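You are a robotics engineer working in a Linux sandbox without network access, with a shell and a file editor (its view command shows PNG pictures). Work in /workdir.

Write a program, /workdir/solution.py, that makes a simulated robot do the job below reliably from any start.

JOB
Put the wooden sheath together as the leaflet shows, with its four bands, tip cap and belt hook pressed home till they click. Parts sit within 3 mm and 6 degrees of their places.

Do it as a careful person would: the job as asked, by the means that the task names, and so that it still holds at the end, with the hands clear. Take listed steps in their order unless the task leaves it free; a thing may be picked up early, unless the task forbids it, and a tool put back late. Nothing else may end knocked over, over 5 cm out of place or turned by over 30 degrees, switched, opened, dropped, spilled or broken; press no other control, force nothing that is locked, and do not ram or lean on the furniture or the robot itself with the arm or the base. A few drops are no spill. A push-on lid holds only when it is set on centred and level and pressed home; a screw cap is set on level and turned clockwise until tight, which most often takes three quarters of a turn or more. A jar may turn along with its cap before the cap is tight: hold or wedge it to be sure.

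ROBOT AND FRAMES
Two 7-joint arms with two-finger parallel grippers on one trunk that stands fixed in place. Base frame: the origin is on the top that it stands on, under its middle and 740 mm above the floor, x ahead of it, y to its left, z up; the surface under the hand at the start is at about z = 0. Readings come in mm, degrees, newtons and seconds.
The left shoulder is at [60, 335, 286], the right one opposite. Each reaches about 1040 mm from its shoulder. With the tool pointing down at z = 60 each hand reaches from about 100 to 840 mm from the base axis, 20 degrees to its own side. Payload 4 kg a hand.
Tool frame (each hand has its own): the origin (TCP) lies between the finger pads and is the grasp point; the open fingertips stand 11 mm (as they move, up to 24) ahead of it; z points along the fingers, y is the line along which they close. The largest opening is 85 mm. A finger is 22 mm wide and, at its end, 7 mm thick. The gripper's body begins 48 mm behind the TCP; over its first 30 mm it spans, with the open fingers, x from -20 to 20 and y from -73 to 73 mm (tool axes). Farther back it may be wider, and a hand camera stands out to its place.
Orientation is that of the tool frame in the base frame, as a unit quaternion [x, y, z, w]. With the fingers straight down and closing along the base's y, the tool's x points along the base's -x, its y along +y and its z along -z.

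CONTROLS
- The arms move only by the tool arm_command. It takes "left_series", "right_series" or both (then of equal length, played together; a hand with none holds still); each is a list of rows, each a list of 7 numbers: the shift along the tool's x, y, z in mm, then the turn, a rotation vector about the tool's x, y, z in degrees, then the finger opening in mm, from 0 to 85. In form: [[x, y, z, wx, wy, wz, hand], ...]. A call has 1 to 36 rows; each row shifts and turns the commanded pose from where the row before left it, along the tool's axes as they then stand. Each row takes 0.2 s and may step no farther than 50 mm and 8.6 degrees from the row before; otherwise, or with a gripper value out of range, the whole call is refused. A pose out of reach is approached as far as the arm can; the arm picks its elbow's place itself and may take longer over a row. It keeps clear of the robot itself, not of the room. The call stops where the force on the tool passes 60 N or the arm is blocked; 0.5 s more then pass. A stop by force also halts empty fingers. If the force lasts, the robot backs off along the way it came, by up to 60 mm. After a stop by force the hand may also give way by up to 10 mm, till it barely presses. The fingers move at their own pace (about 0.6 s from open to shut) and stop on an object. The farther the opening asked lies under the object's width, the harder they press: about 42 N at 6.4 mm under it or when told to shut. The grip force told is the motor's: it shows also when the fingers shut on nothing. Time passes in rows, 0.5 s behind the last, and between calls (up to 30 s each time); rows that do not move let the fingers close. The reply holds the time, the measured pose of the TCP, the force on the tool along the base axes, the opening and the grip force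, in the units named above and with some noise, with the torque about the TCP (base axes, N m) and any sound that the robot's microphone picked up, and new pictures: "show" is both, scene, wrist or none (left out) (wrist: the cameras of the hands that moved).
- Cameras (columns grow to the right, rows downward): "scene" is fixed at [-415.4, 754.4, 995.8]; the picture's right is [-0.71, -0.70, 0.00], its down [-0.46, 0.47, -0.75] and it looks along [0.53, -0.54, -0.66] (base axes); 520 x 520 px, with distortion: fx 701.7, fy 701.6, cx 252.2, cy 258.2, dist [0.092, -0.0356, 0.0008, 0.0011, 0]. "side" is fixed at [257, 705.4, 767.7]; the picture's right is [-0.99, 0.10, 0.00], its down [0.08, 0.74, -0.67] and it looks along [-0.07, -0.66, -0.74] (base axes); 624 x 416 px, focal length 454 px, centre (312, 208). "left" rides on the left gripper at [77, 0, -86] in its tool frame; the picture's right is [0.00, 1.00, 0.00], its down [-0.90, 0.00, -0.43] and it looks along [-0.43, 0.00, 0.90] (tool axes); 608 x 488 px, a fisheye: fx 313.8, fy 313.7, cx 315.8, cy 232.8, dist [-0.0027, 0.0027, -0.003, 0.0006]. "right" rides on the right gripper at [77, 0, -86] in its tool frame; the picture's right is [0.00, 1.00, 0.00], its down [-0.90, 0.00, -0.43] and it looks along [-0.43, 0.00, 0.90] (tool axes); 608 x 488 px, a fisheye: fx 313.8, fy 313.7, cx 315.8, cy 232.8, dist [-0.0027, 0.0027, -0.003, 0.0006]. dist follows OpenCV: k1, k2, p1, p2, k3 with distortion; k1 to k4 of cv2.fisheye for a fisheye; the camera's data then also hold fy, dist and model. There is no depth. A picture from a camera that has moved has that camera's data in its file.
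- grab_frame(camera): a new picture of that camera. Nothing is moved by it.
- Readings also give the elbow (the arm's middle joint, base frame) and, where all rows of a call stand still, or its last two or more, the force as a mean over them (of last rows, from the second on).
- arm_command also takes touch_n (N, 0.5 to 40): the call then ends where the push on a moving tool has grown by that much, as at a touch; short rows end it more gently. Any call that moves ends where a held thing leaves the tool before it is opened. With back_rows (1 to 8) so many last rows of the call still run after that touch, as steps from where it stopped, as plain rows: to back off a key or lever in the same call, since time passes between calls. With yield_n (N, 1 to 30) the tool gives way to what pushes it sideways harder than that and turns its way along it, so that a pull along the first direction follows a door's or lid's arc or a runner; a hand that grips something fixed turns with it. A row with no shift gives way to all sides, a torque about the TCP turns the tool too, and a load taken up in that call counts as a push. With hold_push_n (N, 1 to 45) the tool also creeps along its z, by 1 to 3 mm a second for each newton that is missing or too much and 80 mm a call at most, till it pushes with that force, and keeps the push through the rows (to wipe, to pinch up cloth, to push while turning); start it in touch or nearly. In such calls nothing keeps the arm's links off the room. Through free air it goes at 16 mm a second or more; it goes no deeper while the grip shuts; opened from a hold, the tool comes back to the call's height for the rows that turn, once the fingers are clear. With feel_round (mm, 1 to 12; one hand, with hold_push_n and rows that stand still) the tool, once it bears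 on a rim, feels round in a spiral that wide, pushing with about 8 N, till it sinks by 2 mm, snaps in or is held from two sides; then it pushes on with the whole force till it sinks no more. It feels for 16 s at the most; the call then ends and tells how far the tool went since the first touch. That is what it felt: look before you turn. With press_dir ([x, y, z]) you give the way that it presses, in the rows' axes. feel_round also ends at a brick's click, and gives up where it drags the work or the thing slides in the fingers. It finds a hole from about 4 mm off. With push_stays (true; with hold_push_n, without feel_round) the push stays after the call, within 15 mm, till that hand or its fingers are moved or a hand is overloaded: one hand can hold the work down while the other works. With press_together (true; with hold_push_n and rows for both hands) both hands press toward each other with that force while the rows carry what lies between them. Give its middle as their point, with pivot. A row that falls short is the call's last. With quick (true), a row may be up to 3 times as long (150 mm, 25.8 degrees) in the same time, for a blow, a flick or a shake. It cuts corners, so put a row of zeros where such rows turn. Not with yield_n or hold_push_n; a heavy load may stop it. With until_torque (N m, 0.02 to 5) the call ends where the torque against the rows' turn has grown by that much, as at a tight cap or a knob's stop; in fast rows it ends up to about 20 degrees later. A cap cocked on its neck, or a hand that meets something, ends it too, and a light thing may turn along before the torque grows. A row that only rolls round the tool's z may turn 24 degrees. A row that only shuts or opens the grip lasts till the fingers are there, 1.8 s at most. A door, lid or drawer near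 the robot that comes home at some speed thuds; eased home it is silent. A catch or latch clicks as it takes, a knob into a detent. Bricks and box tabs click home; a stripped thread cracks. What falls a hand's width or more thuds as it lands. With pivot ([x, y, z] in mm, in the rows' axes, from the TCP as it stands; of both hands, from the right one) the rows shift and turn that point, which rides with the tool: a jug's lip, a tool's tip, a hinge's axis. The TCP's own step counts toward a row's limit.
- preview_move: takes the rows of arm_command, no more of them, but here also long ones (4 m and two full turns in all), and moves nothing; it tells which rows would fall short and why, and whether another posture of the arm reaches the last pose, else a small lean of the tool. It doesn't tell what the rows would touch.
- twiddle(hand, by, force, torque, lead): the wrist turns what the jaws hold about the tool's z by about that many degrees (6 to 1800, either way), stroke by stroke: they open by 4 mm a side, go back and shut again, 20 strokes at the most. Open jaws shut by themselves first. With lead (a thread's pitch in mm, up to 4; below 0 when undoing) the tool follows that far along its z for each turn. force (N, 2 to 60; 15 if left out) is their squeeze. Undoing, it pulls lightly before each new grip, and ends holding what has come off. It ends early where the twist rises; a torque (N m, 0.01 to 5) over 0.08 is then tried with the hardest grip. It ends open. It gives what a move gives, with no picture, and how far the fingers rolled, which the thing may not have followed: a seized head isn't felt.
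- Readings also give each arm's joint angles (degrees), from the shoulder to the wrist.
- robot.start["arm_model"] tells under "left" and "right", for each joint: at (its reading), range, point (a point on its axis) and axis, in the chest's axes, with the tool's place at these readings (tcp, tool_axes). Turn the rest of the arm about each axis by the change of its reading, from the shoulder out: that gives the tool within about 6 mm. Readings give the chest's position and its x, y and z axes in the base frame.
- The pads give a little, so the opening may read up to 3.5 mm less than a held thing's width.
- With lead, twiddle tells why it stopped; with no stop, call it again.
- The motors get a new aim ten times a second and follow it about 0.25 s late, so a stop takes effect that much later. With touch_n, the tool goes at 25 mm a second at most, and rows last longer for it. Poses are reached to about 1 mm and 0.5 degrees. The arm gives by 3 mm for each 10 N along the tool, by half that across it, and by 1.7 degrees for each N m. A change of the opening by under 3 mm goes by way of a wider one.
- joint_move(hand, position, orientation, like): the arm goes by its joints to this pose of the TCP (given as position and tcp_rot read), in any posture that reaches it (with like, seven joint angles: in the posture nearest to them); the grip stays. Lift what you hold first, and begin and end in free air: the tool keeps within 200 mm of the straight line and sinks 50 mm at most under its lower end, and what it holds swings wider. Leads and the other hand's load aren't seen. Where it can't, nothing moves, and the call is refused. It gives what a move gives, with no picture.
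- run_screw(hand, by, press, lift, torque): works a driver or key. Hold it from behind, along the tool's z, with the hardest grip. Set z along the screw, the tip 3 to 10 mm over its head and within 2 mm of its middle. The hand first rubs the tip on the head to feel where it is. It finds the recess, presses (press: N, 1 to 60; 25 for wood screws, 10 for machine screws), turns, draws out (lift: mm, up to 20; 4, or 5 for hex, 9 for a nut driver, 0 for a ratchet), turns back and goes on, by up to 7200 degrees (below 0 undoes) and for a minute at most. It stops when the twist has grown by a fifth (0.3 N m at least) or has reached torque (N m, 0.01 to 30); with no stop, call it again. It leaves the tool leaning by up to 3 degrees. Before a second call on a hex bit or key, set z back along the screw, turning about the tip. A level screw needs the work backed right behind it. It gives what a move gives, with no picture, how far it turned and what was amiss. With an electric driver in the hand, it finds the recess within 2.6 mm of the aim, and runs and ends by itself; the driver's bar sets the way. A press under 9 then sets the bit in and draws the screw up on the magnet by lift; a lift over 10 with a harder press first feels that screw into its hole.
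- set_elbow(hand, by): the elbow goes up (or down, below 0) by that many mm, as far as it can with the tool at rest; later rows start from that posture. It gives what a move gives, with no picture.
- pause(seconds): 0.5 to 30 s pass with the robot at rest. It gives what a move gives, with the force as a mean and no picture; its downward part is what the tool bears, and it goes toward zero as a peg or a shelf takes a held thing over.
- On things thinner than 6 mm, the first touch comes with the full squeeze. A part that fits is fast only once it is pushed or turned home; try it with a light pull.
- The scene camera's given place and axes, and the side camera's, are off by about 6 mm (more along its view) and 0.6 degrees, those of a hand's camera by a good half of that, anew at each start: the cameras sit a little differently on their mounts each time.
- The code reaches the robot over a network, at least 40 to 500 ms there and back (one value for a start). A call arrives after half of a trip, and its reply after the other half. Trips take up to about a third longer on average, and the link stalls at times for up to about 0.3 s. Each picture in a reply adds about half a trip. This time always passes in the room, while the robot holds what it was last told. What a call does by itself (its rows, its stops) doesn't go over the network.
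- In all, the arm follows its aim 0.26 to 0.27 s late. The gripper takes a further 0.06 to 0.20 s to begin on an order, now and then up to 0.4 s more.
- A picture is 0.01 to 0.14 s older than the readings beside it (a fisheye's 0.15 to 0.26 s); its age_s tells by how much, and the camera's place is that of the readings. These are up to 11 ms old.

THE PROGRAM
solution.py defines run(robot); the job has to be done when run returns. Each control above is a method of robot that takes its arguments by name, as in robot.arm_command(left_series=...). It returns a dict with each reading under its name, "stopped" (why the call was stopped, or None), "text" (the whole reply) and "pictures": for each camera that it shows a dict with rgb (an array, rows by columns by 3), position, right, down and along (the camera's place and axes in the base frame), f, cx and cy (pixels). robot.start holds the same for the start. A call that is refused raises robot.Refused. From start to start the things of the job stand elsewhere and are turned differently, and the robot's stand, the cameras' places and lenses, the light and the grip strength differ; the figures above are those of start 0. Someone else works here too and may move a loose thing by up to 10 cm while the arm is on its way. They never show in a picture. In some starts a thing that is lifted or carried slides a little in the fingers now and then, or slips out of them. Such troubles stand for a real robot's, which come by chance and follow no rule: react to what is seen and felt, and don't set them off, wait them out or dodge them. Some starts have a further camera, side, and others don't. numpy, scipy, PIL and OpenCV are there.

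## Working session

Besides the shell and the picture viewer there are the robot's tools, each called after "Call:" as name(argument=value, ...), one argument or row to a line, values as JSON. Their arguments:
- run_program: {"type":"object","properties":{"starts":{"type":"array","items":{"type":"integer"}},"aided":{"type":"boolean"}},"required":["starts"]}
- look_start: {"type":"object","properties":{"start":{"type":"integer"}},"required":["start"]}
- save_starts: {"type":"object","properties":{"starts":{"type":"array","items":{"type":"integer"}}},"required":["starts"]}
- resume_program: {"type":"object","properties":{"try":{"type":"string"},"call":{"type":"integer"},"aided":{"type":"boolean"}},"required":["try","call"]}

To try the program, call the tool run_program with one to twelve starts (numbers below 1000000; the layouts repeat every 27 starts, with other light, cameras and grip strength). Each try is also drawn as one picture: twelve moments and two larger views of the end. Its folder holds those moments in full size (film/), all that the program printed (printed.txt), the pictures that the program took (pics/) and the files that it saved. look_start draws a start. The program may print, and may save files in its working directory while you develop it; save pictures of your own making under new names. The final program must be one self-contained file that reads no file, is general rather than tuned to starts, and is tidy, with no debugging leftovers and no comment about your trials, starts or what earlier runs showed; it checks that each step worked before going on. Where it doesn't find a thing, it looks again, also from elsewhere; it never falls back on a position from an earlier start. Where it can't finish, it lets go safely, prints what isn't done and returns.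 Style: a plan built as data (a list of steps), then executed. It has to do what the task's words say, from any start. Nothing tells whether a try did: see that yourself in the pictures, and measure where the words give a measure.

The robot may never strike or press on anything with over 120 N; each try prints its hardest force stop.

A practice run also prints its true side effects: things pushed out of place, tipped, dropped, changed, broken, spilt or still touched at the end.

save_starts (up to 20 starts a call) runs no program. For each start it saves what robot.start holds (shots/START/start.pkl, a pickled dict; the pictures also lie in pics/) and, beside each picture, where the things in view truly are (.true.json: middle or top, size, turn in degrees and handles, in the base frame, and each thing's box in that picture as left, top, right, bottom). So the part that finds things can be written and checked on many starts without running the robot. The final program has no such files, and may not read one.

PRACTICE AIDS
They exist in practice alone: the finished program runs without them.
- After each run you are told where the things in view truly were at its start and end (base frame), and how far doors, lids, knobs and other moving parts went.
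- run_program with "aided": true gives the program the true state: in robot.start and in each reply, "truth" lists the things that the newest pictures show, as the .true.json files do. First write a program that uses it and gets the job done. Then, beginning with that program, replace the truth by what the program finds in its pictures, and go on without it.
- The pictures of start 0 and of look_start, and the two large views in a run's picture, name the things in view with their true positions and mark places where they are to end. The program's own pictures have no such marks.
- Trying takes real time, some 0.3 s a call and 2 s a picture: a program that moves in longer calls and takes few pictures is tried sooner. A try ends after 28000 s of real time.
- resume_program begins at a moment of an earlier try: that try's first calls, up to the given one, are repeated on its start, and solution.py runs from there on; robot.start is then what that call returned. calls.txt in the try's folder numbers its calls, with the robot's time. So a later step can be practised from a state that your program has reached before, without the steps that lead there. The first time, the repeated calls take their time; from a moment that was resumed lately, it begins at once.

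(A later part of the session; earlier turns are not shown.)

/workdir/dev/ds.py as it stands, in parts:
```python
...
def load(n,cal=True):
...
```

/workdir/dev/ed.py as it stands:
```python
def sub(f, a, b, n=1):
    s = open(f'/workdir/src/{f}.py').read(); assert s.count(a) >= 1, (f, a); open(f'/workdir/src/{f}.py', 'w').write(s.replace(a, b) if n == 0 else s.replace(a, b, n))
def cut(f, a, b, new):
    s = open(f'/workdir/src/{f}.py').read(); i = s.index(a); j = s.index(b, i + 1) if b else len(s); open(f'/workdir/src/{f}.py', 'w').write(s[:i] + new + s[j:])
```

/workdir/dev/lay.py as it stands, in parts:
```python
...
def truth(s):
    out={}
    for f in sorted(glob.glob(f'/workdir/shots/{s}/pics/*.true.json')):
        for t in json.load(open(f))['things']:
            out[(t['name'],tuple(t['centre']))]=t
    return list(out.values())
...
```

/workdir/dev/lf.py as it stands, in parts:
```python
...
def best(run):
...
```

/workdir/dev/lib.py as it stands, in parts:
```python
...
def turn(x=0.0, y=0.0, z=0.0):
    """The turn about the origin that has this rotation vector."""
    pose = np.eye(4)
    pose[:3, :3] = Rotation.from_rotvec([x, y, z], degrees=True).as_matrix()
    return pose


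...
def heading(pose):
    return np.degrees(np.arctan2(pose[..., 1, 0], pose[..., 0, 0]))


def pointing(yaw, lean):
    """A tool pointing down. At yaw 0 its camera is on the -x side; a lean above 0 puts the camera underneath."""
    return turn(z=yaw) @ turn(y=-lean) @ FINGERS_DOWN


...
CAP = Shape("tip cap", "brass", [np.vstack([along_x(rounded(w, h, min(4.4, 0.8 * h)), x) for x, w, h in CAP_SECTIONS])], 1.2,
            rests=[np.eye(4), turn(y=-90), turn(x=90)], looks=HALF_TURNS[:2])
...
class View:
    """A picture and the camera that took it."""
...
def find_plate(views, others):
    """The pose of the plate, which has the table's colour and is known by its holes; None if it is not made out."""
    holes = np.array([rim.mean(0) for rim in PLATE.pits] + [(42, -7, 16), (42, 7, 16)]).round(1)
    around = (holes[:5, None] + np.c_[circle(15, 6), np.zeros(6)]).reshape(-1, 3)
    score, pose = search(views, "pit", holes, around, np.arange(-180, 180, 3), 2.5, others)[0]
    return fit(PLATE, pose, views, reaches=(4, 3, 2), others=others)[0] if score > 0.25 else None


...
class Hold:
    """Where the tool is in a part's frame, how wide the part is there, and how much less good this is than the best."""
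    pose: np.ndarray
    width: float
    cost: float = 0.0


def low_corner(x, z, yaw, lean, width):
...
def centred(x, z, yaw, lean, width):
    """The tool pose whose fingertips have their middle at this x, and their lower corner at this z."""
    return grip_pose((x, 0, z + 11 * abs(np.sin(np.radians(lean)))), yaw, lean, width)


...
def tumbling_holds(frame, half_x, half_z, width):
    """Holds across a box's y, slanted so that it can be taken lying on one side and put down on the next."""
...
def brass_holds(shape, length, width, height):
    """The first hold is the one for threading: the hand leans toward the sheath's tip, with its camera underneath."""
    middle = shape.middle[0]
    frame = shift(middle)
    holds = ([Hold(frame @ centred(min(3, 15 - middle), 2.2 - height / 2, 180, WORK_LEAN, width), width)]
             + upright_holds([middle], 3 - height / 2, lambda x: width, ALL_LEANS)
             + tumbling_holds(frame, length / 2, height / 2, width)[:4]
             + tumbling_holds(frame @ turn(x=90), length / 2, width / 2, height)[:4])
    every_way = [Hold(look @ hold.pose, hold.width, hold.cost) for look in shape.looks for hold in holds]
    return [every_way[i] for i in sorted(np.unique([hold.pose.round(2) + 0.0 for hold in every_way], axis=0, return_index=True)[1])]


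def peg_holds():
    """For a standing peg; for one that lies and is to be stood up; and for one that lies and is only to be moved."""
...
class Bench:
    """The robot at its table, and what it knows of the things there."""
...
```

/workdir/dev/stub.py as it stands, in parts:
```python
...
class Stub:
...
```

```bash
cd /workdir && for r in runs/031_start15 runs/031_start13 runs/031_start10 runs/031_start4; do echo "#### $r"; grep -n -A32 "push_home" $r/trace.txt | head -120; done 2>/dev/null | cut -c1-190 | head -220
```

```text
#### runs/031_start15
165:  push_home @373 
166-  slide_along @373 [175.9   1.0  13.7] -> 80.5 14.2
167-      374 r [350.7  32.4  29.3] F [ 2.7 -0.8 -1.9] w 57.4 touch 
168-      375 r [350.7  32.6  29.5] F [ 2.3 -1.4 -1.8] w 57.4  
169-      376 r [351.2  32.9  28.3] F [ 1.7 -0.4 -0.6] w 57.4  
170-      377 r [351.8  31.3  28.0] F [ 0.2  0.3 -0.6] w 57.4  
171-  shove @377 6 from [81.9  0.2 12.0]
172-      378 r [352.7  40.5  28.6] F [ 0.2 -1.0 -2.5] w 57.4 touch ['row 18 (right hand): force']
173-      379 r [352.7  40.7  28.5] F [ 0.1 -0.5 -2.9] w 57.4  
174-      380 r [352.9  40.1  27.9] F [-0.0 -0.3  0.9] w 57.4  
175-  shove @380 -3 from [75.3  0.2 12.1]
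176-      381 r [352.6  38.7  27.3] F [-0.1 -0.1 -0.1] w 57.4 touch ['row 5 (right hand): force']
177-      382 r [352.7  38.9  27.5] F [ 0.3 -0.5 -0.5] w 57.4  
178-  lay_down @382 
179-      383 l [352.6  82.6  29.5] F [-0.2  0.7 -1.6] w 57.3 touch 
180-      383 r [352.6  38.8  26.4] F [ 0.6 -0.5  0.1] w 57.4 touch 
181-      384 l [352.3  82.9  26.6] F [-0.2 -1.2  0.4] w 57.3 touch ['row 8 (right hand): force']
182-      384 r [352.6  39.1  24.7] F [-0.2  0.8 -0.3] w 57.4 touch ['row 8 (right hand): force']
183-== slide band 2 on @388 t=724 cpu=43
184-  take @388 band 2 left lean -15 w53 open 69 cost 2.1 at [ 190.1 -253.9   24.9] yaw 102
185-    fit#38 confirm band 2 support 0.89 d [ 0.0 -0.0  0.0] [-0.0  0.0  0.2] at [ 190.8 -257.5   14.6] 101.96 T [ 191 -258   15] -78 90
186-      397 l [ 189.2 -253.7   27.2] F [ 0.5 -0.4  0.0] w 69.8 touch 
187-      settle x2 [ 0.2  0.5 -0.5] [0.1 0.1 0.2]
188-  put_down @402 left lean -15 w53 open 69 cost 0.6 at [ 416.8 -238.1   24.9] yaw 150
189-      405 l [ 416.6 -238.0   28.7] F [-0.1 -0.3  0.2] w 53.1 touch 
190-      settle x1 [ 0.3  0.1 -1.1] [ 0.1 -0.0 -0.2]
191-      407 l [ 417.1 -238.9   25.0] F [-0.3 -0.4  0.3] w 53.1 touch 
192-  take @409 band 2 right lean 25 w53 open 69 cost 0.3 at [ 430.0 -245.8   24.7] yaw 150
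193-    fit#39 confirm band 2 support 0.68 d [ 0.5 -0.4  0.0] [-0.0 -0.0 -0.4] at [ 420.2 -240.6   14.6] -30.38 T [ 421 -241   15] 125 90
194-      416 r [ 431.0 -246.0   27.4] F [ 0.0 -0.1 -0.3] w 69.6 touch 
195-      settle x3 [-0.8  0.2  0.2] [-0.1  0.0  0.1]
196-  take @424 sheath left lean 25 w53 open 69 cost 0.8 at [352.5  18.8  26.1] yaw -90
197-    fit#40 confirm sheath support 0.62 d [-0.8 -0.1  0.0] [-0.0  0.0 -0.1] at [359.7 -37.0  16.5] -89.95 T [360 -37  21] -90 0
--
208:  push_home @441 
209-  slide_along @441 [326.5   0.2  12.6] -> 145.5 13.3
210-      442 r [352.7 -35.8  67.3] F [-0.5  0.2  1.1] w 53.2 touch 
211-      443 r [353.3 -30.2  67.4] F [-0.7 -0.7  0.8] w 53.2 touch 
212-      444 r [353.0 -30.4  67.5] F [-0.9 -0.2  0.7] w 53.2  
213-  shove @444 6 from [146.4   0.0  11.5]
214-      445 r [353.3 -23.8  68.3] F [-0.1  0.1  0.0] w 53.2 touch ['heard: snap', 'row 16 (right hand): force']
215-      446 r [353.2 -23.7  68.2] F [-0.6 -0.4 -0.6] w 53.2  
216-  lay_down @446 
217-      447 l [353.1  21.9  28.7] F [-1.6  0.8 -2.0] w 53.0 touch 
218-      447 r [352.9 -24.4  27.0] F [ 0.9 -1.1 -0.8] w 53.2 touch 
219-      448 l [353.0  22.1  26.7] F [-0.2  0.2 -1.3] w 53.0 touch ['row 7 (right hand): force']
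220-      448 r [352.8 -23.9  24.7] F [-0.4  0.5  0.6] w 53.2 touch ['row 7 (right hand): force']
221-== slide band 3 on @452 t=852 cpu=47
222-  TROUBLE no way was found to move the band 3 @452
223-  free_hands @452 
224-== slide band 3 on @456 t=860 cpu=48
225-  TROUBLE no way was found to move the band 3 @456
226-  free_hands @456 
227-== slide band 3 on @460 t=867 cpu=50
228-  TROUBLE no way was found to move the band 3 @460
229-  free_hands @460 
230-  start_afresh @464 
231-== look the table over @464 t=874 cpu=51
232-    calibrate left 6 223 [ 0.4  0.2 -0.2] [ 0.6 -0.9  0.4]
233-    calibrate right 6 259 [-0.5  0.4  0.2] [0.5 1.0 0.5]
234-    fit#43 survey leaflet support 0.82 d [ 0.3 -0.8  0.0] [-0.0  0.0 -0.1] at [541.8   8.7 132.5] -80.02 T [567  13 133] -80 0
235-  take_stock @543 ['sheath', 'belt hook', 'band 3', 'band 4', 'tip cap', 'plate']
236-    fit#44 find_halves sheath support 0.91 d [1.7 1.0 0.0] [-0.0 -0.0  2.0] at [360.4 -33.9  16.5] -90.03 T [361 -34  22] -90 0
237-    fit#45 find_plate plate support 0.28 d [-0.4 -0.3  0.0] [0.0 0.0 0.0] at [272.1 239.7  11.0] 0.02 T [373  95  14] 103 0
238-    found [65 82 47] [ 263.9 -238.2   13.8]
239-    found [81 61 38] [ 149.7 -382.4   13.8]
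240-    recognise belt hook @566 [74.0 92.0 15.0] 0.75 [60.4 84.7 13.0] yaw -149 up 1
#### runs/031_start13
#### runs/031_start10
165:  push_home @368 
166-  slide_along @368 [173.2   0.5  14.0] -> 80.5 14.2
167-      369 r [352.8 -32.1  31.4] F [-0.8  1.5 -2.9] w 58.0 touch ['row 16 (right hand): force']
168-      370 r [353.6 -35.7  31.8] F [-1.6  1.9 -4.0] w 58.0  
169-      371 r [352.2 -17.8  33.0] F [-0.6  2.2 -4.2] w 58.0 touch ['row 6 (right hand): force']
170-      372 r [353.6 -22.8  33.5] F [-0.8  2.0 -5.0] w 58.0  
171-      373 r [354.2 -19.5  33.9] F [-1.4  2.3 -5.6] w 58.0 touch ['row 3 (right hand): force']
172-      374 r [353.1 -24.0  34.2] F [ 1.0  1.1 -6.2] w 58.0  
173-      375 r [352.1  -5.7  33.6] F [ 0.7 -1.7 -8.4] w 58.0 touch 
174-      376 r [351.9  -5.4  33.7] F [ 0.9 -2.4 -7.6] w 58.0  
175-      377 r [352.4  -6.4  31.7] F [ 1.6 -0.5 -2.3] w 58.0  
176-      378 r [352.8  -6.4  30.5] F [ 1.4 -0.1 -0.8] w 58.0  
177-  shove @378 6 from [82.7 -0.5 12.6]
178-      379 r [353.1   4.4  30.6] F [ 1.2 -0.2 -3.4] w 58.0 touch ['row 19 (right hand): force']
179-      380 r [353.1   4.4  30.5] F [ 0.2 -0.6 -3.4] w 58.0  
180-      381 r [353.4   3.6  29.6] F [-0.9  1.3  0.7] w 58.0  
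181-      382 r [353.0   4.0  29.7] F [ 0.4 -0.2  0.7] w 58.0  
182-  shove @382 -3 from [74.6 -0.1 12.1]
183-      383 r [352.7   2.5  29.2] F [1.3 0.4 0.0] w 58.0 touch ['row 4 (right hand): force']
184-      384 r [352.4   3.0  29.1] F [ 1.1 -0.6 -0.0] w 58.0  
185-  lay_down @384 
186-      385 l [352.2  44.6  28.8] F [-3.0  2.2 -1.9] w 57.3 touch 
187-      385 r [352.1   3.2  26.4] F [ 3.0 -0.8  0.5] w 58.0 touch 
188-      386 l [352.3  43.9  27.1] F [-1.9 -0.1 -0.6] w 57.3 touch ['row 6 (right hand): force']
189-      386 r [352.4   2.6  24.9] F [ 1.4 -0.7 -1.5] w 58.0 touch ['row 6 (right hand): force']
190-== slide band 2 on @390 t=673 cpu=44
191-  take @390 band 2 right lean 25 w53 open 69 cost 0.0 at [ 170.9 -159.0   24.7] yaw -104
192-    fit#35 confirm band 2 support 0.64 d [-0.0  0.2  0.0] [-0.0 -0.0  0.9] at [ 168.0 -170.2   14.6] 77.37 T [ 168 -171   15] -103 90
193-      398 r [ 170.0 -160.5   27.4] F [ 0.0 -0.2  0.5] w 68.9 touch 
194-      settle x1 [-0.3  0.0  0.1] [ 0.2 -0.0 -0.1]
195-  take @405 sheath left lean 25 w53 open 69 cost 0.9 at [352.7 -19.0  26.1] yaw -90
196-    fit#36 confirm sheath support 0.60 d [-1.5  0.5 -0.0] [-0.0  0.0 -0.0] at [360.7 -74.0  16.5] -89.75 T [361 -74  21] -90 0
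197-      410 l [352.7 -17.3  28.4] F [ 0.4 -0.2 -0.1] w 70.0 touch 
--
207:  push_home @422 
208-  slide_along @422 [325.4   0.1  12.2] -> 145.5 13.3
209-      423 r [354.9 -69.5  68.6] F [-0.3 -0.7 -0.5] w 53.3 touch 
210-      424 r [354.7 -69.8  68.2] F [ 0.2  0.3 -0.9] w 53.3  
211-  shove @424 6 from [147.0   0.2  12.3]
212-      425 r [355.4 -62.3  67.7] F [-0.1 -1.5 -0.4] w 53.3 touch ['row 15 (right hand): force']
213-      426 r [355.4 -62.3  68.0] F [ 0.1 -0.4 -0.8] w 53.3  
214-  shove @426 -3 from [142.7   0.2  12.0]
215-      427 r [354.7 -68.7  68.5] F [ 1.2  1.1 -2.4] w 53.3 touch 
216-      428 r [354.8 -68.7  68.6] F [ 0.9  0.8 -2.0] w 53.3  
217-      429 r [354.8 -68.9  67.2] F [ 0.3 -0.1 -0.2] w 53.3  
218-  shove @429 10 from [149.2  -0.3  11.8]
219-      430 r [355.8 -57.2  66.9] F [ 0.3 -1.0 -0.9] w 53.3 touch ['row 24 (right hand): force']
220-      431 r [355.7 -57.2  66.8] F [ 0.2 -0.7 -0.4] w 53.3  
221-  shove @431 -3 from [142.7   0.1  12.2]
222-      432 r [355.2 -63.5  67.4] F [ 1.1  1.1 -2.2] w 53.3 touch 
223-      433 r [355.2 -63.6  67.4] F [ 0.6  0.5 -2.1] w 53.3  
224-      434 r [355.6 -63.4  66.5] F [ 0.1 -0.1 -0.7] w 53.3  
225-  shove @434 14 from [148.8  -0.1  12.3]
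226-      435 r [356.5 -49.3  65.7] F [-0.2  0.2 -1.1] w 53.3 touch ['row 30 (right hand): force']
227-      436 r [356.4 -49.5  66.0] F [ 0.5 -0.6 -1.4] w 53.3  
228-      437 r [356.4 -49.5  65.6] F [ 0.6 -0.3 -0.9] w 53.3  
229-  shove @437 -3 from [143.0  -0.6  12.5]
230-      438 r [356.0 -56.6  65.5] F [ 1.2  0.9 -0.7] w 53.3 touch 
231-      439 r [356.2 -56.5  65.9] F [ 1.2  0.5 -1.6] w 53.3  
232-      440 r [356.6 -56.1  64.8] F [ 0.6 -0.1  0.1] w 53.3  
233-      441 r [356.7 -56.3  62.8] F [0.6 0.4 2.7] w 53.3  
234-      442 r [357.6 -46.2  63.4] F [ 0.6 -1.2  1.3] w 53.3 touch ['row 20 (right hand): force']
235-      443 r [357.4 -46.6  66.0] F [ 1.9 -1.1 -6.0] w 53.3  
236-      444 r [357.2 -40.7  67.4] F [ 0.3 -0.8 -1.7] w 53.3 touch ['row 14 (right hand): force']
237-      445 r [357.0 -41.2  67.6] F [ 2.1  0.9 -2.0] w 53.3  
238-      446 r [357.7 -40.6  66.7] F [ 0.9 -0.2 -0.9] w 53.3  
239-  lay_down @446 
--
269:  push_home @502 
270-  slide_along @502 [326.6   0.3  12.4] -> 210.5 12.4
271-      503 r [ 355.1 -259.9   70.5] F [-0.1 -0.4 -0.4] w 48.2 touch 
272-      504 r [ 355.1 -260.0   70.5] F [-1.5 -0.0 -0.2] w 48.2  
273-  shove @504 6 from [211.4   0.6  12.2]
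274-      505 r [ 355.7 -254.0   70.8] F [-1.0  0.1  0.9] w 48.2 touch ['row 13 (right hand): force']
275-      506 r [ 355.7 -253.9   70.7] F [-0.1  0.0 -0.3] w 48.2  
276-  shove @506 -3 from [208.3   0.2  12.3]
277-      507 r [ 355.1 -260.7   70.4] F [-0.6 -0.1  0.0] w 48.2 touch 
278-      508 r [ 355.2 -260.6   70.5] F [-0.0 -0.1 -0.2] w 48.2  
279-  shove @508 10 from [215.0  -0.4  12.2]
280-      509 r [ 356.7 -248.3   71.2] F [ 0.6 -0.2  0.3] w 48.2 touch ['row 24 (right hand): force']
281-      510 r [ 355.9 -248.6   71.2] F [ 1.7 -1.0 -0.4] w 48.2  
282-      511 r [ 356.5 -248.8   71.1] F [ 1.8 -0.6  0.1] w 48.2  
283-      512 r [ 357.0 -249.3   70.9] F [0.4 1.2 0.6] w 48.2  
284-  shove @512 -3 from [208.5  -0.6  14.7]
285-      513 r [ 356.9 -255.7   71.1] F [0.8 0.7 0.5] w 48.2 touch 
286-      514 r [ 356.9 -255.6   71.1] F [ 0.2 -0.1  0.8] w 48.2  
287-  shove @514 14 from [214.9  -0.5  15.0]
288-      515 r [ 358.9 -239.7   70.5] F [ 0.3 -1.8 -0.1] w 48.2 touch ['row 32 (right hand): force']
289-      516 r [ 358.2 -240.1   70.4] F [ 2.0 -0.3  0.0] w 48.2  
290-      517 r [ 359.0 -240.5   70.9] F [ 1.2  1.2 -0.4] w 48.2  
291-      518 r [ 359.1 -240.3   70.5] F [ 0.1  0.9 -0.0] w 48.2  
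292-  shove @518 -3 from [207.8  -0.7  16.5]
293-      519 r [ 358.6 -241.8   70.5] F [ 0.3 -0.6 -0.1] w 48.2 touch ['row 6 (right hand): force']
294-      520 r [ 359.1 -241.5   70.7] F [-0.8 -0.6  0.2] w 48.2  
295-  lay_down @520 
296-      521 l [ 358.7 -189.2   32.1] F [1.8 0.2 1.0] w 48.5 touch 
297-      521 r [ 358.9 -241.6   32.3] F [ 0.5 -0.1 -2.0] w 48.2 touch 
298-      522 l [ 358.8 -188.5   27.3] F [ 0.2 -0.2  4.9] w 48.5 touch 
299-      522 r [ 359.0 -241.2   26.1] F [ 0.0 -1.2 -1.9] w 48.2 touch 
300-== slide band 4 on @526 t=957 cpu=48
301-  take @526 band 4 right lean 25 w43 open 59 cost 0.3 at [209.9 -89.4  26.0] yaw -88
--
317:  push_home @565 
318-  slide_along @565 [325.9  -0.0  11.3] -> 270.5 11.5
319-      566 r [ 357.4 -301.7   70.5] F [ 0.4 -0.4  0.0] w 43.0 touch 
320-      567 r [ 357.5 -302.1   70.5] F [ 0.0  0.1 -0.0] w 43.0  
321-  shove @567 6 from [270.5   0.6  10.9]
322-      568 r [ 357.0 -295.4   70.6] F [-0.1 -0.7  0.2] w 43.0 touch ['row 15 (right hand): force']
323-      569 r [ 357.1 -295.4   70.5] F [0.9 0.7 0.1] w 43.0  
324-  shove @569 -3 from [266.6  -0.0  12.0]
325-      570 r [ 356.8 -302.0   70.9] F [ 0.6 -0.2  0.2] w 43.0 touch 
326-      571 r [ 356.8 -302.0   71.0] F [ 0.9 -0.0 -0.1] w 43.0  
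327-  shove @571 10 from [273.4  -0.5  12.3]
328-      572 r [ 358.1 -289.8   71.3] F [ 1.7 -0.6 -0.2] w 43.0 touch ['row 26 (right hand): force']
329-      573 r [ 358.0 -289.5   71.3] F [ 1.9 -1.2  0.2] w 43.0  
330-      574 r [ 358.5 -290.6   71.4] F [1.3 0.3 0.1] w 43.0  
331-  shove @574 -3 from [267.4  -0.1  15.4]
332-      575 r [ 358.0 -296.3   71.5] F [ 1.1 -0.2 -0.6] w 43.0 touch 
333-      576 r [ 358.1 -296.6   71.4] F [0.7 0.2 0.2] w 43.0  
334-  shove @576 14 from [273.6  -0.8  15.7]
#### runs/031_start4
150:  push_home @358 
151-  slide_along @358 [175.8   0.6  14.2] -> 80.5 14.2
152-      359 r [354.3  90.5  28.7] F [-1.1 -1.3 -4.2] w 57.9 touch 
153-      360 r [354.5  90.6  28.9] F [-1.2 -1.3 -4.6] w 57.9  
154-      361 r [353.6  89.6  26.8] F [-0.5  0.6 -1.0] w 57.9  
155-  shove @361 6 from [82.1  1.0 12.9]
156-      362 r [353.6  98.0  26.9] F [ 0.3 -0.9 -1.3] w 57.9 touch ['row 16 (right hand): force']
157-      363 r [353.1  98.1  27.0] F [ 1.1 -1.2 -2.1] w 57.9  
158-      364 r [353.4  97.3  26.3] F [0.7 1.1 0.9] w 57.9  
159-  shove @364 -3 from [76.2  0.4 12.5]
160-      365 r [352.9  90.1  26.2] F [0.9 0.3 0.0] w 57.9 touch 
161-      366 r [353.0  90.2  26.1] F [ 0.5 -0.1 -0.3] w 57.9  
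162-  shove @366 10 from [83.6  0.1 12.1]
163-      367 r [354.6 105.5  25.7] F [-0.2 -1.1 -0.7] w 57.9 touch ['row 29 (right hand): force']
164-      368 r [353.9 105.4  25.8] F [ 1.7  0.4 -1.8] w 57.9  
165-      369 r [354.2 105.5  25.5] F [ 1.7 -0.1 -0.4] w 57.9  
166-      370 r [354.4 105.4  25.4] F [ 1.1 -0.3 -0.1] w 57.9  
167-  shove @370 -3 from [73.3  0.3 12.9]
168-      371 r [354.7 104.2  25.1] F [-0.2  0.3 -1.3] w 57.9 touch ['row 5 (right hand): force']
169-      372 r [354.7 104.3  25.2] F [ 0.0  0.1 -0.4] w 57.9  
170-  lay_down @372 
171-      373 l [355.1 144.1  29.2] F [-0.1  0.2 -1.3] w 57.3 touch 
172-      373 r [354.6 104.3  25.3] F [ 0.2 -0.3 -0.5] w 57.9 touch 
173-      374 l [355.6 144.1  27.3] F [ 0.4 -0.8  0.8] w 57.3 touch ['row 7 (left hand): force']
174-      374 r [354.9 104.2  23.8] F [-0.9 -0.2  0.4] w 57.5 touch ['row 7 (left hand): force']
175-== slide band 2 on @378 t=594 cpu=43
176-  take @378 band 2 right lean 25 w53 open 69 cost 0.0 at [ 223.0 -180.0   24.7] yaw -122
177-    fit#34 confirm band 2 support 0.68 d [-0.1 -0.1  0.0] [-0.0 -0.0 -0.1] at [ 216.9 -189.8   14.6] 57.67 T [ 217 -190   15] -122 90
178-      386 r [ 222.9 -181.4   26.9] F [-0.8  0.0  0.2] w 70.0 touch 
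```

```bash
cd /workdir/dev && cat > z1.py <<'E'
from kin import *
for n in range(27):
    T=truth(n); back=[t for t in T if 'back' in t['name']][0]; lf=[t for t in T if 'leaflet' in t['name']][0]
    fs=sorted(glob.glob(f'/workdir/runs/0[23]*_start{n}/state_*')); P=None
    for f in fs:
        S=pickle.load(open(f,'rb'))['things']
        if S[12][1] is not None: P=S[12][1]
    robot=Stub(n); b=Bench(robot); hands={h.name:h for h in b.hands}
    views=[View(p,hands.get(k)) for k,p in robot.start['pictures'].items()]
    G=find_plate(views,[])
    print(n,back['centre'],back['yaw'],lf['centre'],'state',None if P is None else (P[:2,3],round(heading(P))),'pics',None if G is None else (G[:2,3],round(heading(G))),[t['centre'][:3] for t in T if 'peg' in t['name']])
E
OMP_NUM_THREADS=1 python z1.py
```

```text
0 [226.0, 129.0, 6.0] -103.0 [564.0, 93.0, 133.0] state (array([272.3, 390.2]), 0) pics (array([274.8, 389.7]), 1) [[38.0, 203.0, 8.0], [145.0, 79.0, 8.0], [244.0, 305.0, 3.0], [215.0, 176.0, 19.0]]
1 [626.0, 72.0, 6.0] 165.0 [733.0, -240.0, 133.0] state (array([890.8,  27.7]), -89) pics (array([877.4,  25.9]), -90) [[825.0, 47.0, 8.0], [617.0, 131.0, 8.0], [843.0, -71.0, 8.0], [801.0, 271.0, 8.0]]
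2 [229.0, 141.0, 6.0] -103.0 [535.0, -15.0, 133.0] state (array([272.3, 390.3]), 0) pics (array([272.4, 389.4]), 0) [[230.0, 487.0, 8.0], [80.0, 160.0, 8.0], [279.0, 341.0, 8.0], [153.0, 118.0, 8.0]]
3 [231.0, 85.0, 6.0] -106.0 [561.0, 133.0, 133.0] state (array([271.9, 390.3]), 0) pics (array([371.3, 195.2]), -14) [[357.0, 288.0, 8.0], [157.0, 240.0, 8.0], [223.0, 287.0, 8.0], [416.0, 189.0, 8.0]]
4 [223.0, 62.0, 6.0] -102.0 [543.0, -21.0, 133.0] state (array([272.5, 289.8]), 0) pics (array([324.4, 276.9]), -103) [[391.0, 9.0, 8.0], [293.0, 404.0, 8.0], [436.0, 247.0, 8.0]]
5 [227.0, 26.0, 6.0] -101.0 [544.0, 63.0, 133.0] state (array([273.1, 289.9]), 0) pics (array([ 359.5, -294.2]), -154) [[193.0, 188.0, 19.0], [175.0, 290.0, 8.0], [132.0, 27.0, 8.0], [142.0, 79.0, 8.0]]
6 [646.0, 81.0, 6.0] 168.0 [545.0, -254.0, 133.0] state (array([891. ,  27.8]), -90) pics (array([ 439.9, -263.7]), -78) [[570.0, 147.0, 8.0], [738.0, 147.0, 8.0], [832.0, 36.0, 3.0], [818.0, -68.0, 8.0]]
7 [174.0, -82.0, 6.0] -106.0 [482.0, -14.0, 133.0] state None pics (array([ 339.7, -165.9]), -5) [[251.0, 78.0, 8.0], [260.0, 241.0, 8.0], [334.0, 150.0, 8.0], [99.0, 24.0, 8.0]]
8 [353.0, -66.0, 6.0] -14.0 [425.0, 251.0, 133.0] state (array([109.7, -27.1]), 90) pics (array([254.8, 211.1]), -13) [[193.0, 54.0, 8.0], [253.0, -163.0, 8.0], [161.0, -47.0, 8.0]]
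9 [612.0, 138.0, 6.0] 145.0 [614.0, -245.0, 133.0] state (array([890.5,  28.1]), -90) pics (array([282. ,  19.3]), 111) [[728.0, 67.0, 3.0], [851.0, 142.0, 8.0], [725.0, 98.0, 19.0], [870.0, -111.0, 8.0]]
10 [220.0, 113.0, 6.0] -105.0 [511.0, 122.0, 133.0] state (array([272.6, 390.2]), 0) pics (array([399.3, 157.9]), 0) [[118.0, 69.0, 8.0], [220.0, 189.0, 19.0], [262.0, 134.0, 8.0], [313.0, 313.0, 8.0]]
11 [360.0, -88.0, 6.0] -18.0 [501.0, 223.0, 133.0] state (array([110.2, -28.5]), 90) pics (array([109.7, -30.4]), 90) [[96.0, 65.0, 8.0], [205.0, -63.0, 19.0], [367.0, -181.0, 8.0], [358.0, -147.0, 8.0]]
12 [647.0, 63.0, 6.0] 166.0 [601.0, -276.0, 133.0] state None pics (array([889.8,  25.6]), -90) [[798.0, 193.0, 8.0], [739.0, 76.0, 19.0], [647.0, 130.0, 8.0], [705.0, -116.0, 8.0]]
13 [243.0, 69.0, 6.0] -103.0 [526.0, 19.0, 133.0] state (array([272.4, 339.8]), 0) pics (array([422.2,  65.2]), -2) [[157.0, 25.0, 8.0], [325.0, 231.0, 8.0], [279.0, 284.0, 8.0], [157.0, 75.0, 8.0]]
14 [656.0, 57.0, 6.0] 178.0 [577.0, -243.0, 133.0] state None pics (array([ 438.9, -179.8]), -93) [[556.0, 170.0, 8.0], [663.0, 85.0, 19.0], [916.0, 201.0, 8.0], [890.0, 107.0, 8.0]]
15 [245.0, -7.0, 6.0] -102.0 [567.0, 13.0, 133.0] state (array([272.1, 239.7]), 0) pics (array([271.5, 244.7]), 1) [[139.0, 4.0, 8.0], [117.0, 269.0, 8.0], [410.0, -93.0, 8.0]]
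16 [673.0, 76.0, 6.0] 166.0 [510.0, -237.0, 133.0] state None pics (array([886.7,  25.8]), -91) [[943.0, 36.0, 8.0], [624.0, 84.0, 19.0], [714.0, 77.0, 19.0]]
17 [241.0, -73.0, 6.0] -102.0 [577.0, -35.0, 133.0] state None pics (array([270.8, 189.7]), 0) [[443.0, -46.0, 8.0], [134.0, -88.0, 8.0], [127.0, 271.0, 8.0], [88.0, -3.0, 8.0]]
18 [223.0, -23.0, 6.0] -104.0 [545.0, -121.0, 133.0] state None pics (array([531.1,  28.8]), 168) [[383.0, 157.0, 8.0], [153.0, -86.0, 8.0], [227.0, 153.0, 3.0], [254.0, 78.0, 8.0]]
19 [228.0, 26.0, 6.0] -105.0 [548.0, -59.0, 133.0] state None pics (array([333.8, 278.1]), -105) [[385.0, 9.0, 8.0], [200.0, 367.0, 8.0], [379.0, 261.0, 8.0], [143.0, 7.0, 8.0]]
20 [374.0, -73.0, 6.0] -12.0 [375.0, 221.0, 133.0] state None pics (array([474.1, 180.5]), 142) [[371.0, -214.0, 8.0], [259.0, -100.0, 19.0], [159.0, -78.0, 8.0]]
21 [225.0, 3.0, 6.0] -105.0 [545.0, 103.0, 133.0] state None pics (array([267.5, 293.2]), 0) [[216.0, -42.0, 19.0], [179.0, 359.0, 8.0], [266.0, 235.0, 8.0], [214.0, 40.0, 19.0]]
22 [227.0, 76.0, 6.0] -102.0 [542.0, 12.0, 133.0] state None pics (array([271.2, 337.5]), 0) [[111.0, 70.0, 8.0], [208.0, 107.0, 19.0], [163.0, 142.0, 8.0], [397.0, 122.0, 8.0]]
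23 [245.0, 113.0, 6.0] -99.0 [561.0, 139.0, 133.0] state None pics (array([436.5, 122. ]), -3) [[315.0, 316.0, 8.0], [214.0, 177.0, 19.0], [237.0, 449.0, 8.0], [111.0, 114.0, 8.0]]
24 [233.0, 5.0, 6.0] -105.0 [554.0, 38.0, 133.0] state None pics (array([273.4, 285.1]), 0) [[269.0, 226.0, 8.0], [326.0, 240.0, 8.0], [157.0, 49.0, 8.0], [117.0, 106.0, 8.0]]
25 [237.0, -2.0, 6.0] -103.0 [503.0, 58.0, 133.0] state None pics (array([267. , 239.3]), 1) [[161.0, -10.0, 8.0], [163.0, -40.0, 8.0], [241.0, -2.0, 19.0]]
26 [626.0, 72.0, 6.0] 169.0 [593.0, -270.0, 133.0] state None pics (array([311.9, -78.6]), -117) [[715.0, 220.0, 8.0], [650.0, 143.0, 8.0], [684.0, 101.0, 19.0], [666.0, 216.0, 8.0]]
```

```bash
cd /workdir && grep -n "peg\|plate\|TROUBLE" runs/031_start2/trace.txt | cut -c1-170 | head -60; cat runs/031_start15/printed.txt | tail -5
```

```text
5:  take_stock @83 ['back', 'front', 'belt hook', 'peg', 'peg', 'peg', 'peg', 'band 1', 'band 2', 'band 3', 'band 4', 'tip cap', 'plate']
10:    fit#5 find_plate plate support 0.27 d [-0.1 -0.1  0.0] [ 0.0 -0.0 -0.1] at [272.4 389.9  11.0] -0.09 T [279 341   8] -22 0
18:    recognise peg @124 [278.2 339.2   7.0] 0.72 [279.3 340.7   7.8] yaw 105 up 1
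19:    recognise peg @127 [229.2 486.2   7.0] 0.75 [229.7 487.1   7.8] yaw 30 up 1
20:    recognise peg @134 [ 80.5 160.8   7.0] 0.69 [ 79.9 160.1   7.8] yaw -1 up 1
21:    recognise peg @137 [152.2 118.8   7.0] 0.74 [152.9 118.1   7.8] yaw 2 up 1
22:== put peg 1 in @137 t=239 cpu=37
23:  take @137 peg left lean 30 w6 open 22 cost 2.8 at [279.3 321.5  27.7] yaw 90
24:    fit#6 confirm peg support 0.47 d [0.4 0.6 0.0] [0.0 0.0 0.8] at [278.7 341.1   7.8] 90.70 T [279 341   8] -22 0
25:  TROUBLE the peg is not where it was @144
27:== put peg 1 in @148 t=259 cpu=38
28:  take @148 peg left lean 15 w6 open 22 cost 0.3 at [229.4 486.8  34.5] yaw -135
29:    fit#7 confirm peg support 0.97 d [ 0.7  0.3 -0.0] [ 0.0 -0.0 -7.3] at [229.5 486.4   7.8] -142.59 T [230 487   8] -44 0
32:  TROUBLE the peg did not come up @158
35:== put peg 1 in @163 t=282 cpu=38
36:  take @163 peg right lean -0 w6 open 22 cost 0.3 at [ 79.8 153.6  33.4] yaw -91
37:    fit#8 confirm peg support 0.94 d [ 0.0  0.1 -0.0] [-0.0 -0.0  4.3] at [ 79.9 160.0   7.8] -86.53 T [ 80 160   8] 35 0
40:    fit#9 look_in_hand peg support 0.45 d [0.4 0.0 0.0] [-0.0 -0.3 -0.0] at [238.7  71.8  55.5] -118.15 T [239  72  56] 4 2
49:      likeness peg 0.59
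50:      likeness peg 0.47
51:== put peg 2 in @194 t=326 cpu=40
52:  take @194 peg right lean 0 w6 open 22 cost 0.0 at [151.4 111.8  33.4] yaw -103
53:    fit#12 confirm peg support 1.00 d [-0.1  0.0 -0.0] [-0.0 -0.0  5.1] at [152.9 118.2   7.8] -97.89 T [153 118   8] -122 0
56:    fit#13 look_in_hand peg support 0.66 d [ 0.1 -0.0  0.0] [ 0.0 -0.3 -0.0] at [240.9 270.2  59.3] -103.24 T [240 270  60] -127 2
65:      likeness peg 0.67
66:      likeness peg 0.49
67:== put peg 3 in @218 t=359 cpu=41
68:  take_stock @224 ['peg', 'peg']
69:    recognise peg @227 [196.0 271.0  19.0] 0.55 [196.1 269.2  18.8] yaw 77 up 1
70:    recognise peg @230 [222.2 491.5   7.0] 0.75 [221.3 494.8   2.9] yaw 68 up 0
71:  take @230 peg right lean 15 w6 open 22 cost 0.3 at [195.7 269.0  45.5] yaw -163
72:    fit#16 confirm peg support 0.43 d [-1.3  0.7  0.0] [ 0.0  0.0 -0.4] at [197.6 268.9  18.8] -163.01 T [237 270  12] -127 0
73:  TROUBLE the peg is not where it was @234
75:== put peg 3 in @238 t=383 cpu=43
76:  take @238 peg left lean -60 w6 open 22 cost 1.8 at [206.9 508.6  22.0] yaw 136
77:    fit#17 confirm peg support 1.00 d [-0.0  0.4  0.0] [0.1 0.0 0.0] at [221.0 494.6   2.9] 14.31 T [221 495   3] 48 90
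84:  take @261 peg right lean -0 w6 open 22 cost 0.3 at [385.4 115.4  33.4] yaw -135
85:    fit#18 confirm peg support 0.96 d [ 1.2  0.5 -0.0] [-0.0 -0.0  0.0] at [389.5 118.8   7.8] -134.99 T [390 119   8] -98 0
88:    fit#19 look_in_hand peg support 0.55 d [0.6 0.0 0.0] [-0.0 -0.1 -0.0] at [208.9  74.5  58.1] -133.23 T [209  74  58] -72 0
97:      likeness peg 0.65
98:      likeness peg 0.45
99:== put peg 4 in @291 t=473 cpu=48
100:  take_stock @297 ['peg']
101:    recognise peg @300 [194.2 267.5  19.0] 0.58 [196.0 267.8  18.8] yaw 45 up 1
102:  take @300 peg right lean 15 w6 open 22 cost 0.3 at [195.7 267.6  45.5] yaw -150
103:    fit#22 confirm peg support 0.41 d [-1.4  0.0 -0.0] [0.0 0.0 0.0] at [197.3 268.5  18.8] -149.49 T [237 270  12] -127 0
104:  TROUBLE the peg is not where it was @303
106:== put peg 4 in @307 t=491 cpu=50
107:  take_stock @313 ['peg']
108:    recognise peg @316 [196.0 267.5  19.0] 0.60 [196.2 267.7  18.8] yaw 75 up 1
109:  take @316 peg right lean 15 w6 open 22 cost 0.3 at [195.9 267.5  45.5] yaw -150
110:    fit#23 confirm peg support 0.43 d [-1.6 -0.6 -0.0] [ 0.0 -0.0  2.9] at [197.3 269.0  18.8] -146.90 T [237 270  12] -127 0
111:  TROUBLE the peg is not where it was @319
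113:== put peg 4 in @323 t=510 cpu=51
114:  take_stock @329 ['peg']
115:    recognise peg @332 [194.2 267.5  19.0] 0.55 [195.8 267.5  18.8] yaw 46 up 1
116:  take @332 peg right lean 15 w6 open 22 cost 0.3 at [195.4 267.3  45.5] yaw -149
117:    fit#24 confirm peg support 0.40 d [-1.9 -0.3  0.0] [ 0.0  0.0 -0.5] at [197.2 268.8  18.8] -149.65 T [237 270  12] -127 0
118:  TROUBLE the peg is not where it was @335
125:  take_stock @412 ['back', 'front', 'belt hook', 'peg', 'band 1', 'band 2', 'band 3', 'band 4', 'tip cap', 'plate']
slide band 3 on: no way was found to move the band 3
slide band 3 on: no way was found to move the band 3
slide band 3 on: no way was found to move the band 3
slide band 3 on no way was found to move the band 3 ABORT
cpu 73 heard snap@445
```

```bash
cd /workdir && sed -n 125,175p runs/031_start2/trace.txt | cut -c1-190; sed -n 28,34p runs/031_start2/trace.txt | cut -c1-190
```

```text
  take_stock @412 ['back', 'front', 'belt hook', 'peg', 'band 1', 'band 2', 'band 3', 'band 4', 'tip cap', 'plate']
    fit#26 find_halves back support 0.80 d [-2.5  1.2  0.0] [-0.0  0.0  1.1] at [332.8  82.3   5.5] -90.93 T [333  79   9] -91 0
    fit#27 find_halves front support 0.96 d [0.9 1.2 0.0] [-0.0 -0.0  1.0] at [332.7  78.9   9.2] -90.97 T [333  79   9] -91 0
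    fit#28 find_halves back support 0.95 d [-3.7  1.2  0.0] [-0.0  0.0 -0.0] at [228.0 140.1   5.5] -88.03 T [228 140   6] -105 90
    fit#29 find_halves front support 0.80 d [-1.3  1.2 -0.0] [ 0.0 -0.0 -0.0] at [228.1 137.7   9.2] -88.05 T [228 140   6] -105 90
    fit#30 find_plate plate support 0.23 d [-0.2  0.3 -0.0] [ 0.0 -0.0 -0.2] at [272.3 390.3  11.0] -0.21 T [279 341   8] -22 0
    found [56 71 66 58 44] [ 87.4 -98.2  28.1]
    found [58 62 72 67 51] [ 167.6 -194.4   28.1]
    found [50 58 62 76 49] [ 290.3 -120.4   15.5]
    found [75 71 66 71 48] [ 346.1 -225.5   15.5]
    found [37 52 47 46 81] [ 389.4 -313.0   28.1]
    recognise belt hook @444 [374.0 292.0  15.0] 0.68 [369.1 294.0  13.0] yaw 134 up 1
    recognise belt hook @448 [369.1 294.0  13.0] 0.72 [368.4 293.6  13.0] yaw 133 up 1
    recognise peg @453 [ 290.5 -551.5    7.0] 0.14 [ 289.8 -559.0    2.9] yaw 95 up 0
    recognise peg @457 [280.0 342.8   7.0] 0.63 [278.6 340.7   7.8] yaw -1 up 1
== put peg 4 in @457 t=729 cpu=87
  take @457 peg left lean 30 w6 open 22 cost 2.9 at [278.2 321.5  27.7] yaw 89
    fit#31 confirm peg support 0.65 d [ 0.3 -0.4  0.0] [0.0 0.0 0.2] at [278.9 341.0   7.8] 89.19 T [279 341   8] -22 0
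      465 l [278.9 324.1  31.6] F [0.4 0.4 3.9] w 22.0 touch ['row 5 (left hand): force']
  TROUBLE the fingers met something on their way to the peg @465
  take @148 peg left lean 15 w6 open 22 cost 0.3 at [229.4 486.8  34.5] yaw -135
    fit#7 confirm peg support 0.97 d [ 0.7  0.3 -0.0] [ 0.0 -0.0 -7.3] at [229.5 486.4   7.8] -142.59 T [230 487   8] -44 0
      153 l [231.0 486.9  36.6] F [-0.1  0.6  0.2] w 22.4 touch 
      settle x2 [-0.6  0.2  0.1] [-0.0 -0.1 -0.1]
  TROUBLE the peg did not come up @158
  free_hands @158 
      159 l [228.9 486.9  81.6] F [-0.2 -0.0 -0.4] w 0.0  ['row 2 (left hand): the held thing left the tool']
```

```bash
cd /workdir/dev && cat > z2.py <<'E'
from ed import *
sub('55_holds','''    """Where the tool is in a part's frame, how wide the part is there, and how much less good this is than the best."""
    pose: np.ndarray
    width: float
    cost: float = 0.0
''','''    """Where the tool is in a part's frame, how wide the part is there, and how much less good this is than the best."""
    pose: np.ndarray
    width: float
    cost: float = 0.0
    rough: bool = False         # good for moving the part, but not for fitting it
''')
sub('55_holds','''             + tumbling_holds(frame @ turn(x=90), length / 2, width / 2, height)[:4])
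    every_way''','''             + tumbling_holds(frame @ turn(x=90), length / 2, width / 2, height)[:4])
    for lean in (30, 45):
        x, z = (-2, 1.8 - height / 2) if shape is CAP else (width / 2 - 10, -6)
        holds += [Hold(frame @ turn(z=quarter) @ centred(x, z, 180, way * lean, length) if way > 0 else
                       frame @ turn(z=quarter) @ centred(x, z, 0, -lean, length), length, 3.0) for quarter in (90, -90) for way in (1, -1)]
    every_way''')
E
python - <<'E'
import sys; sys.path.insert(0,'/workdir/dev')
from lib import *
np.set_printoptions(suppress=True,precision=2)
for yaw,lean in ((0,30),(0,-30),(180,30),(180,-30)):
    T=pointing(yaw,lean); print(yaw,lean,'wrist dir',-T[:3,2],'camera side',T[:3,0])
try:
    import mujoco; print('mujoco')
except Exception as e: print(e)
E
```

```text
0 30 wrist dir [-0.5  -0.    0.87] camera side [-0.87  0.   -0.5 ]
0 -30 wrist dir [ 0.5  -0.    0.87] camera side [-0.87  0.    0.5 ]
180 30 wrist dir [ 0.5  -0.    0.87] camera side [ 0.87 -0.   -0.5 ]
180 -30 wrist dir [-0.5   0.    0.87] camera side [ 0.87 -0.    0.5 ]
mujoco
```

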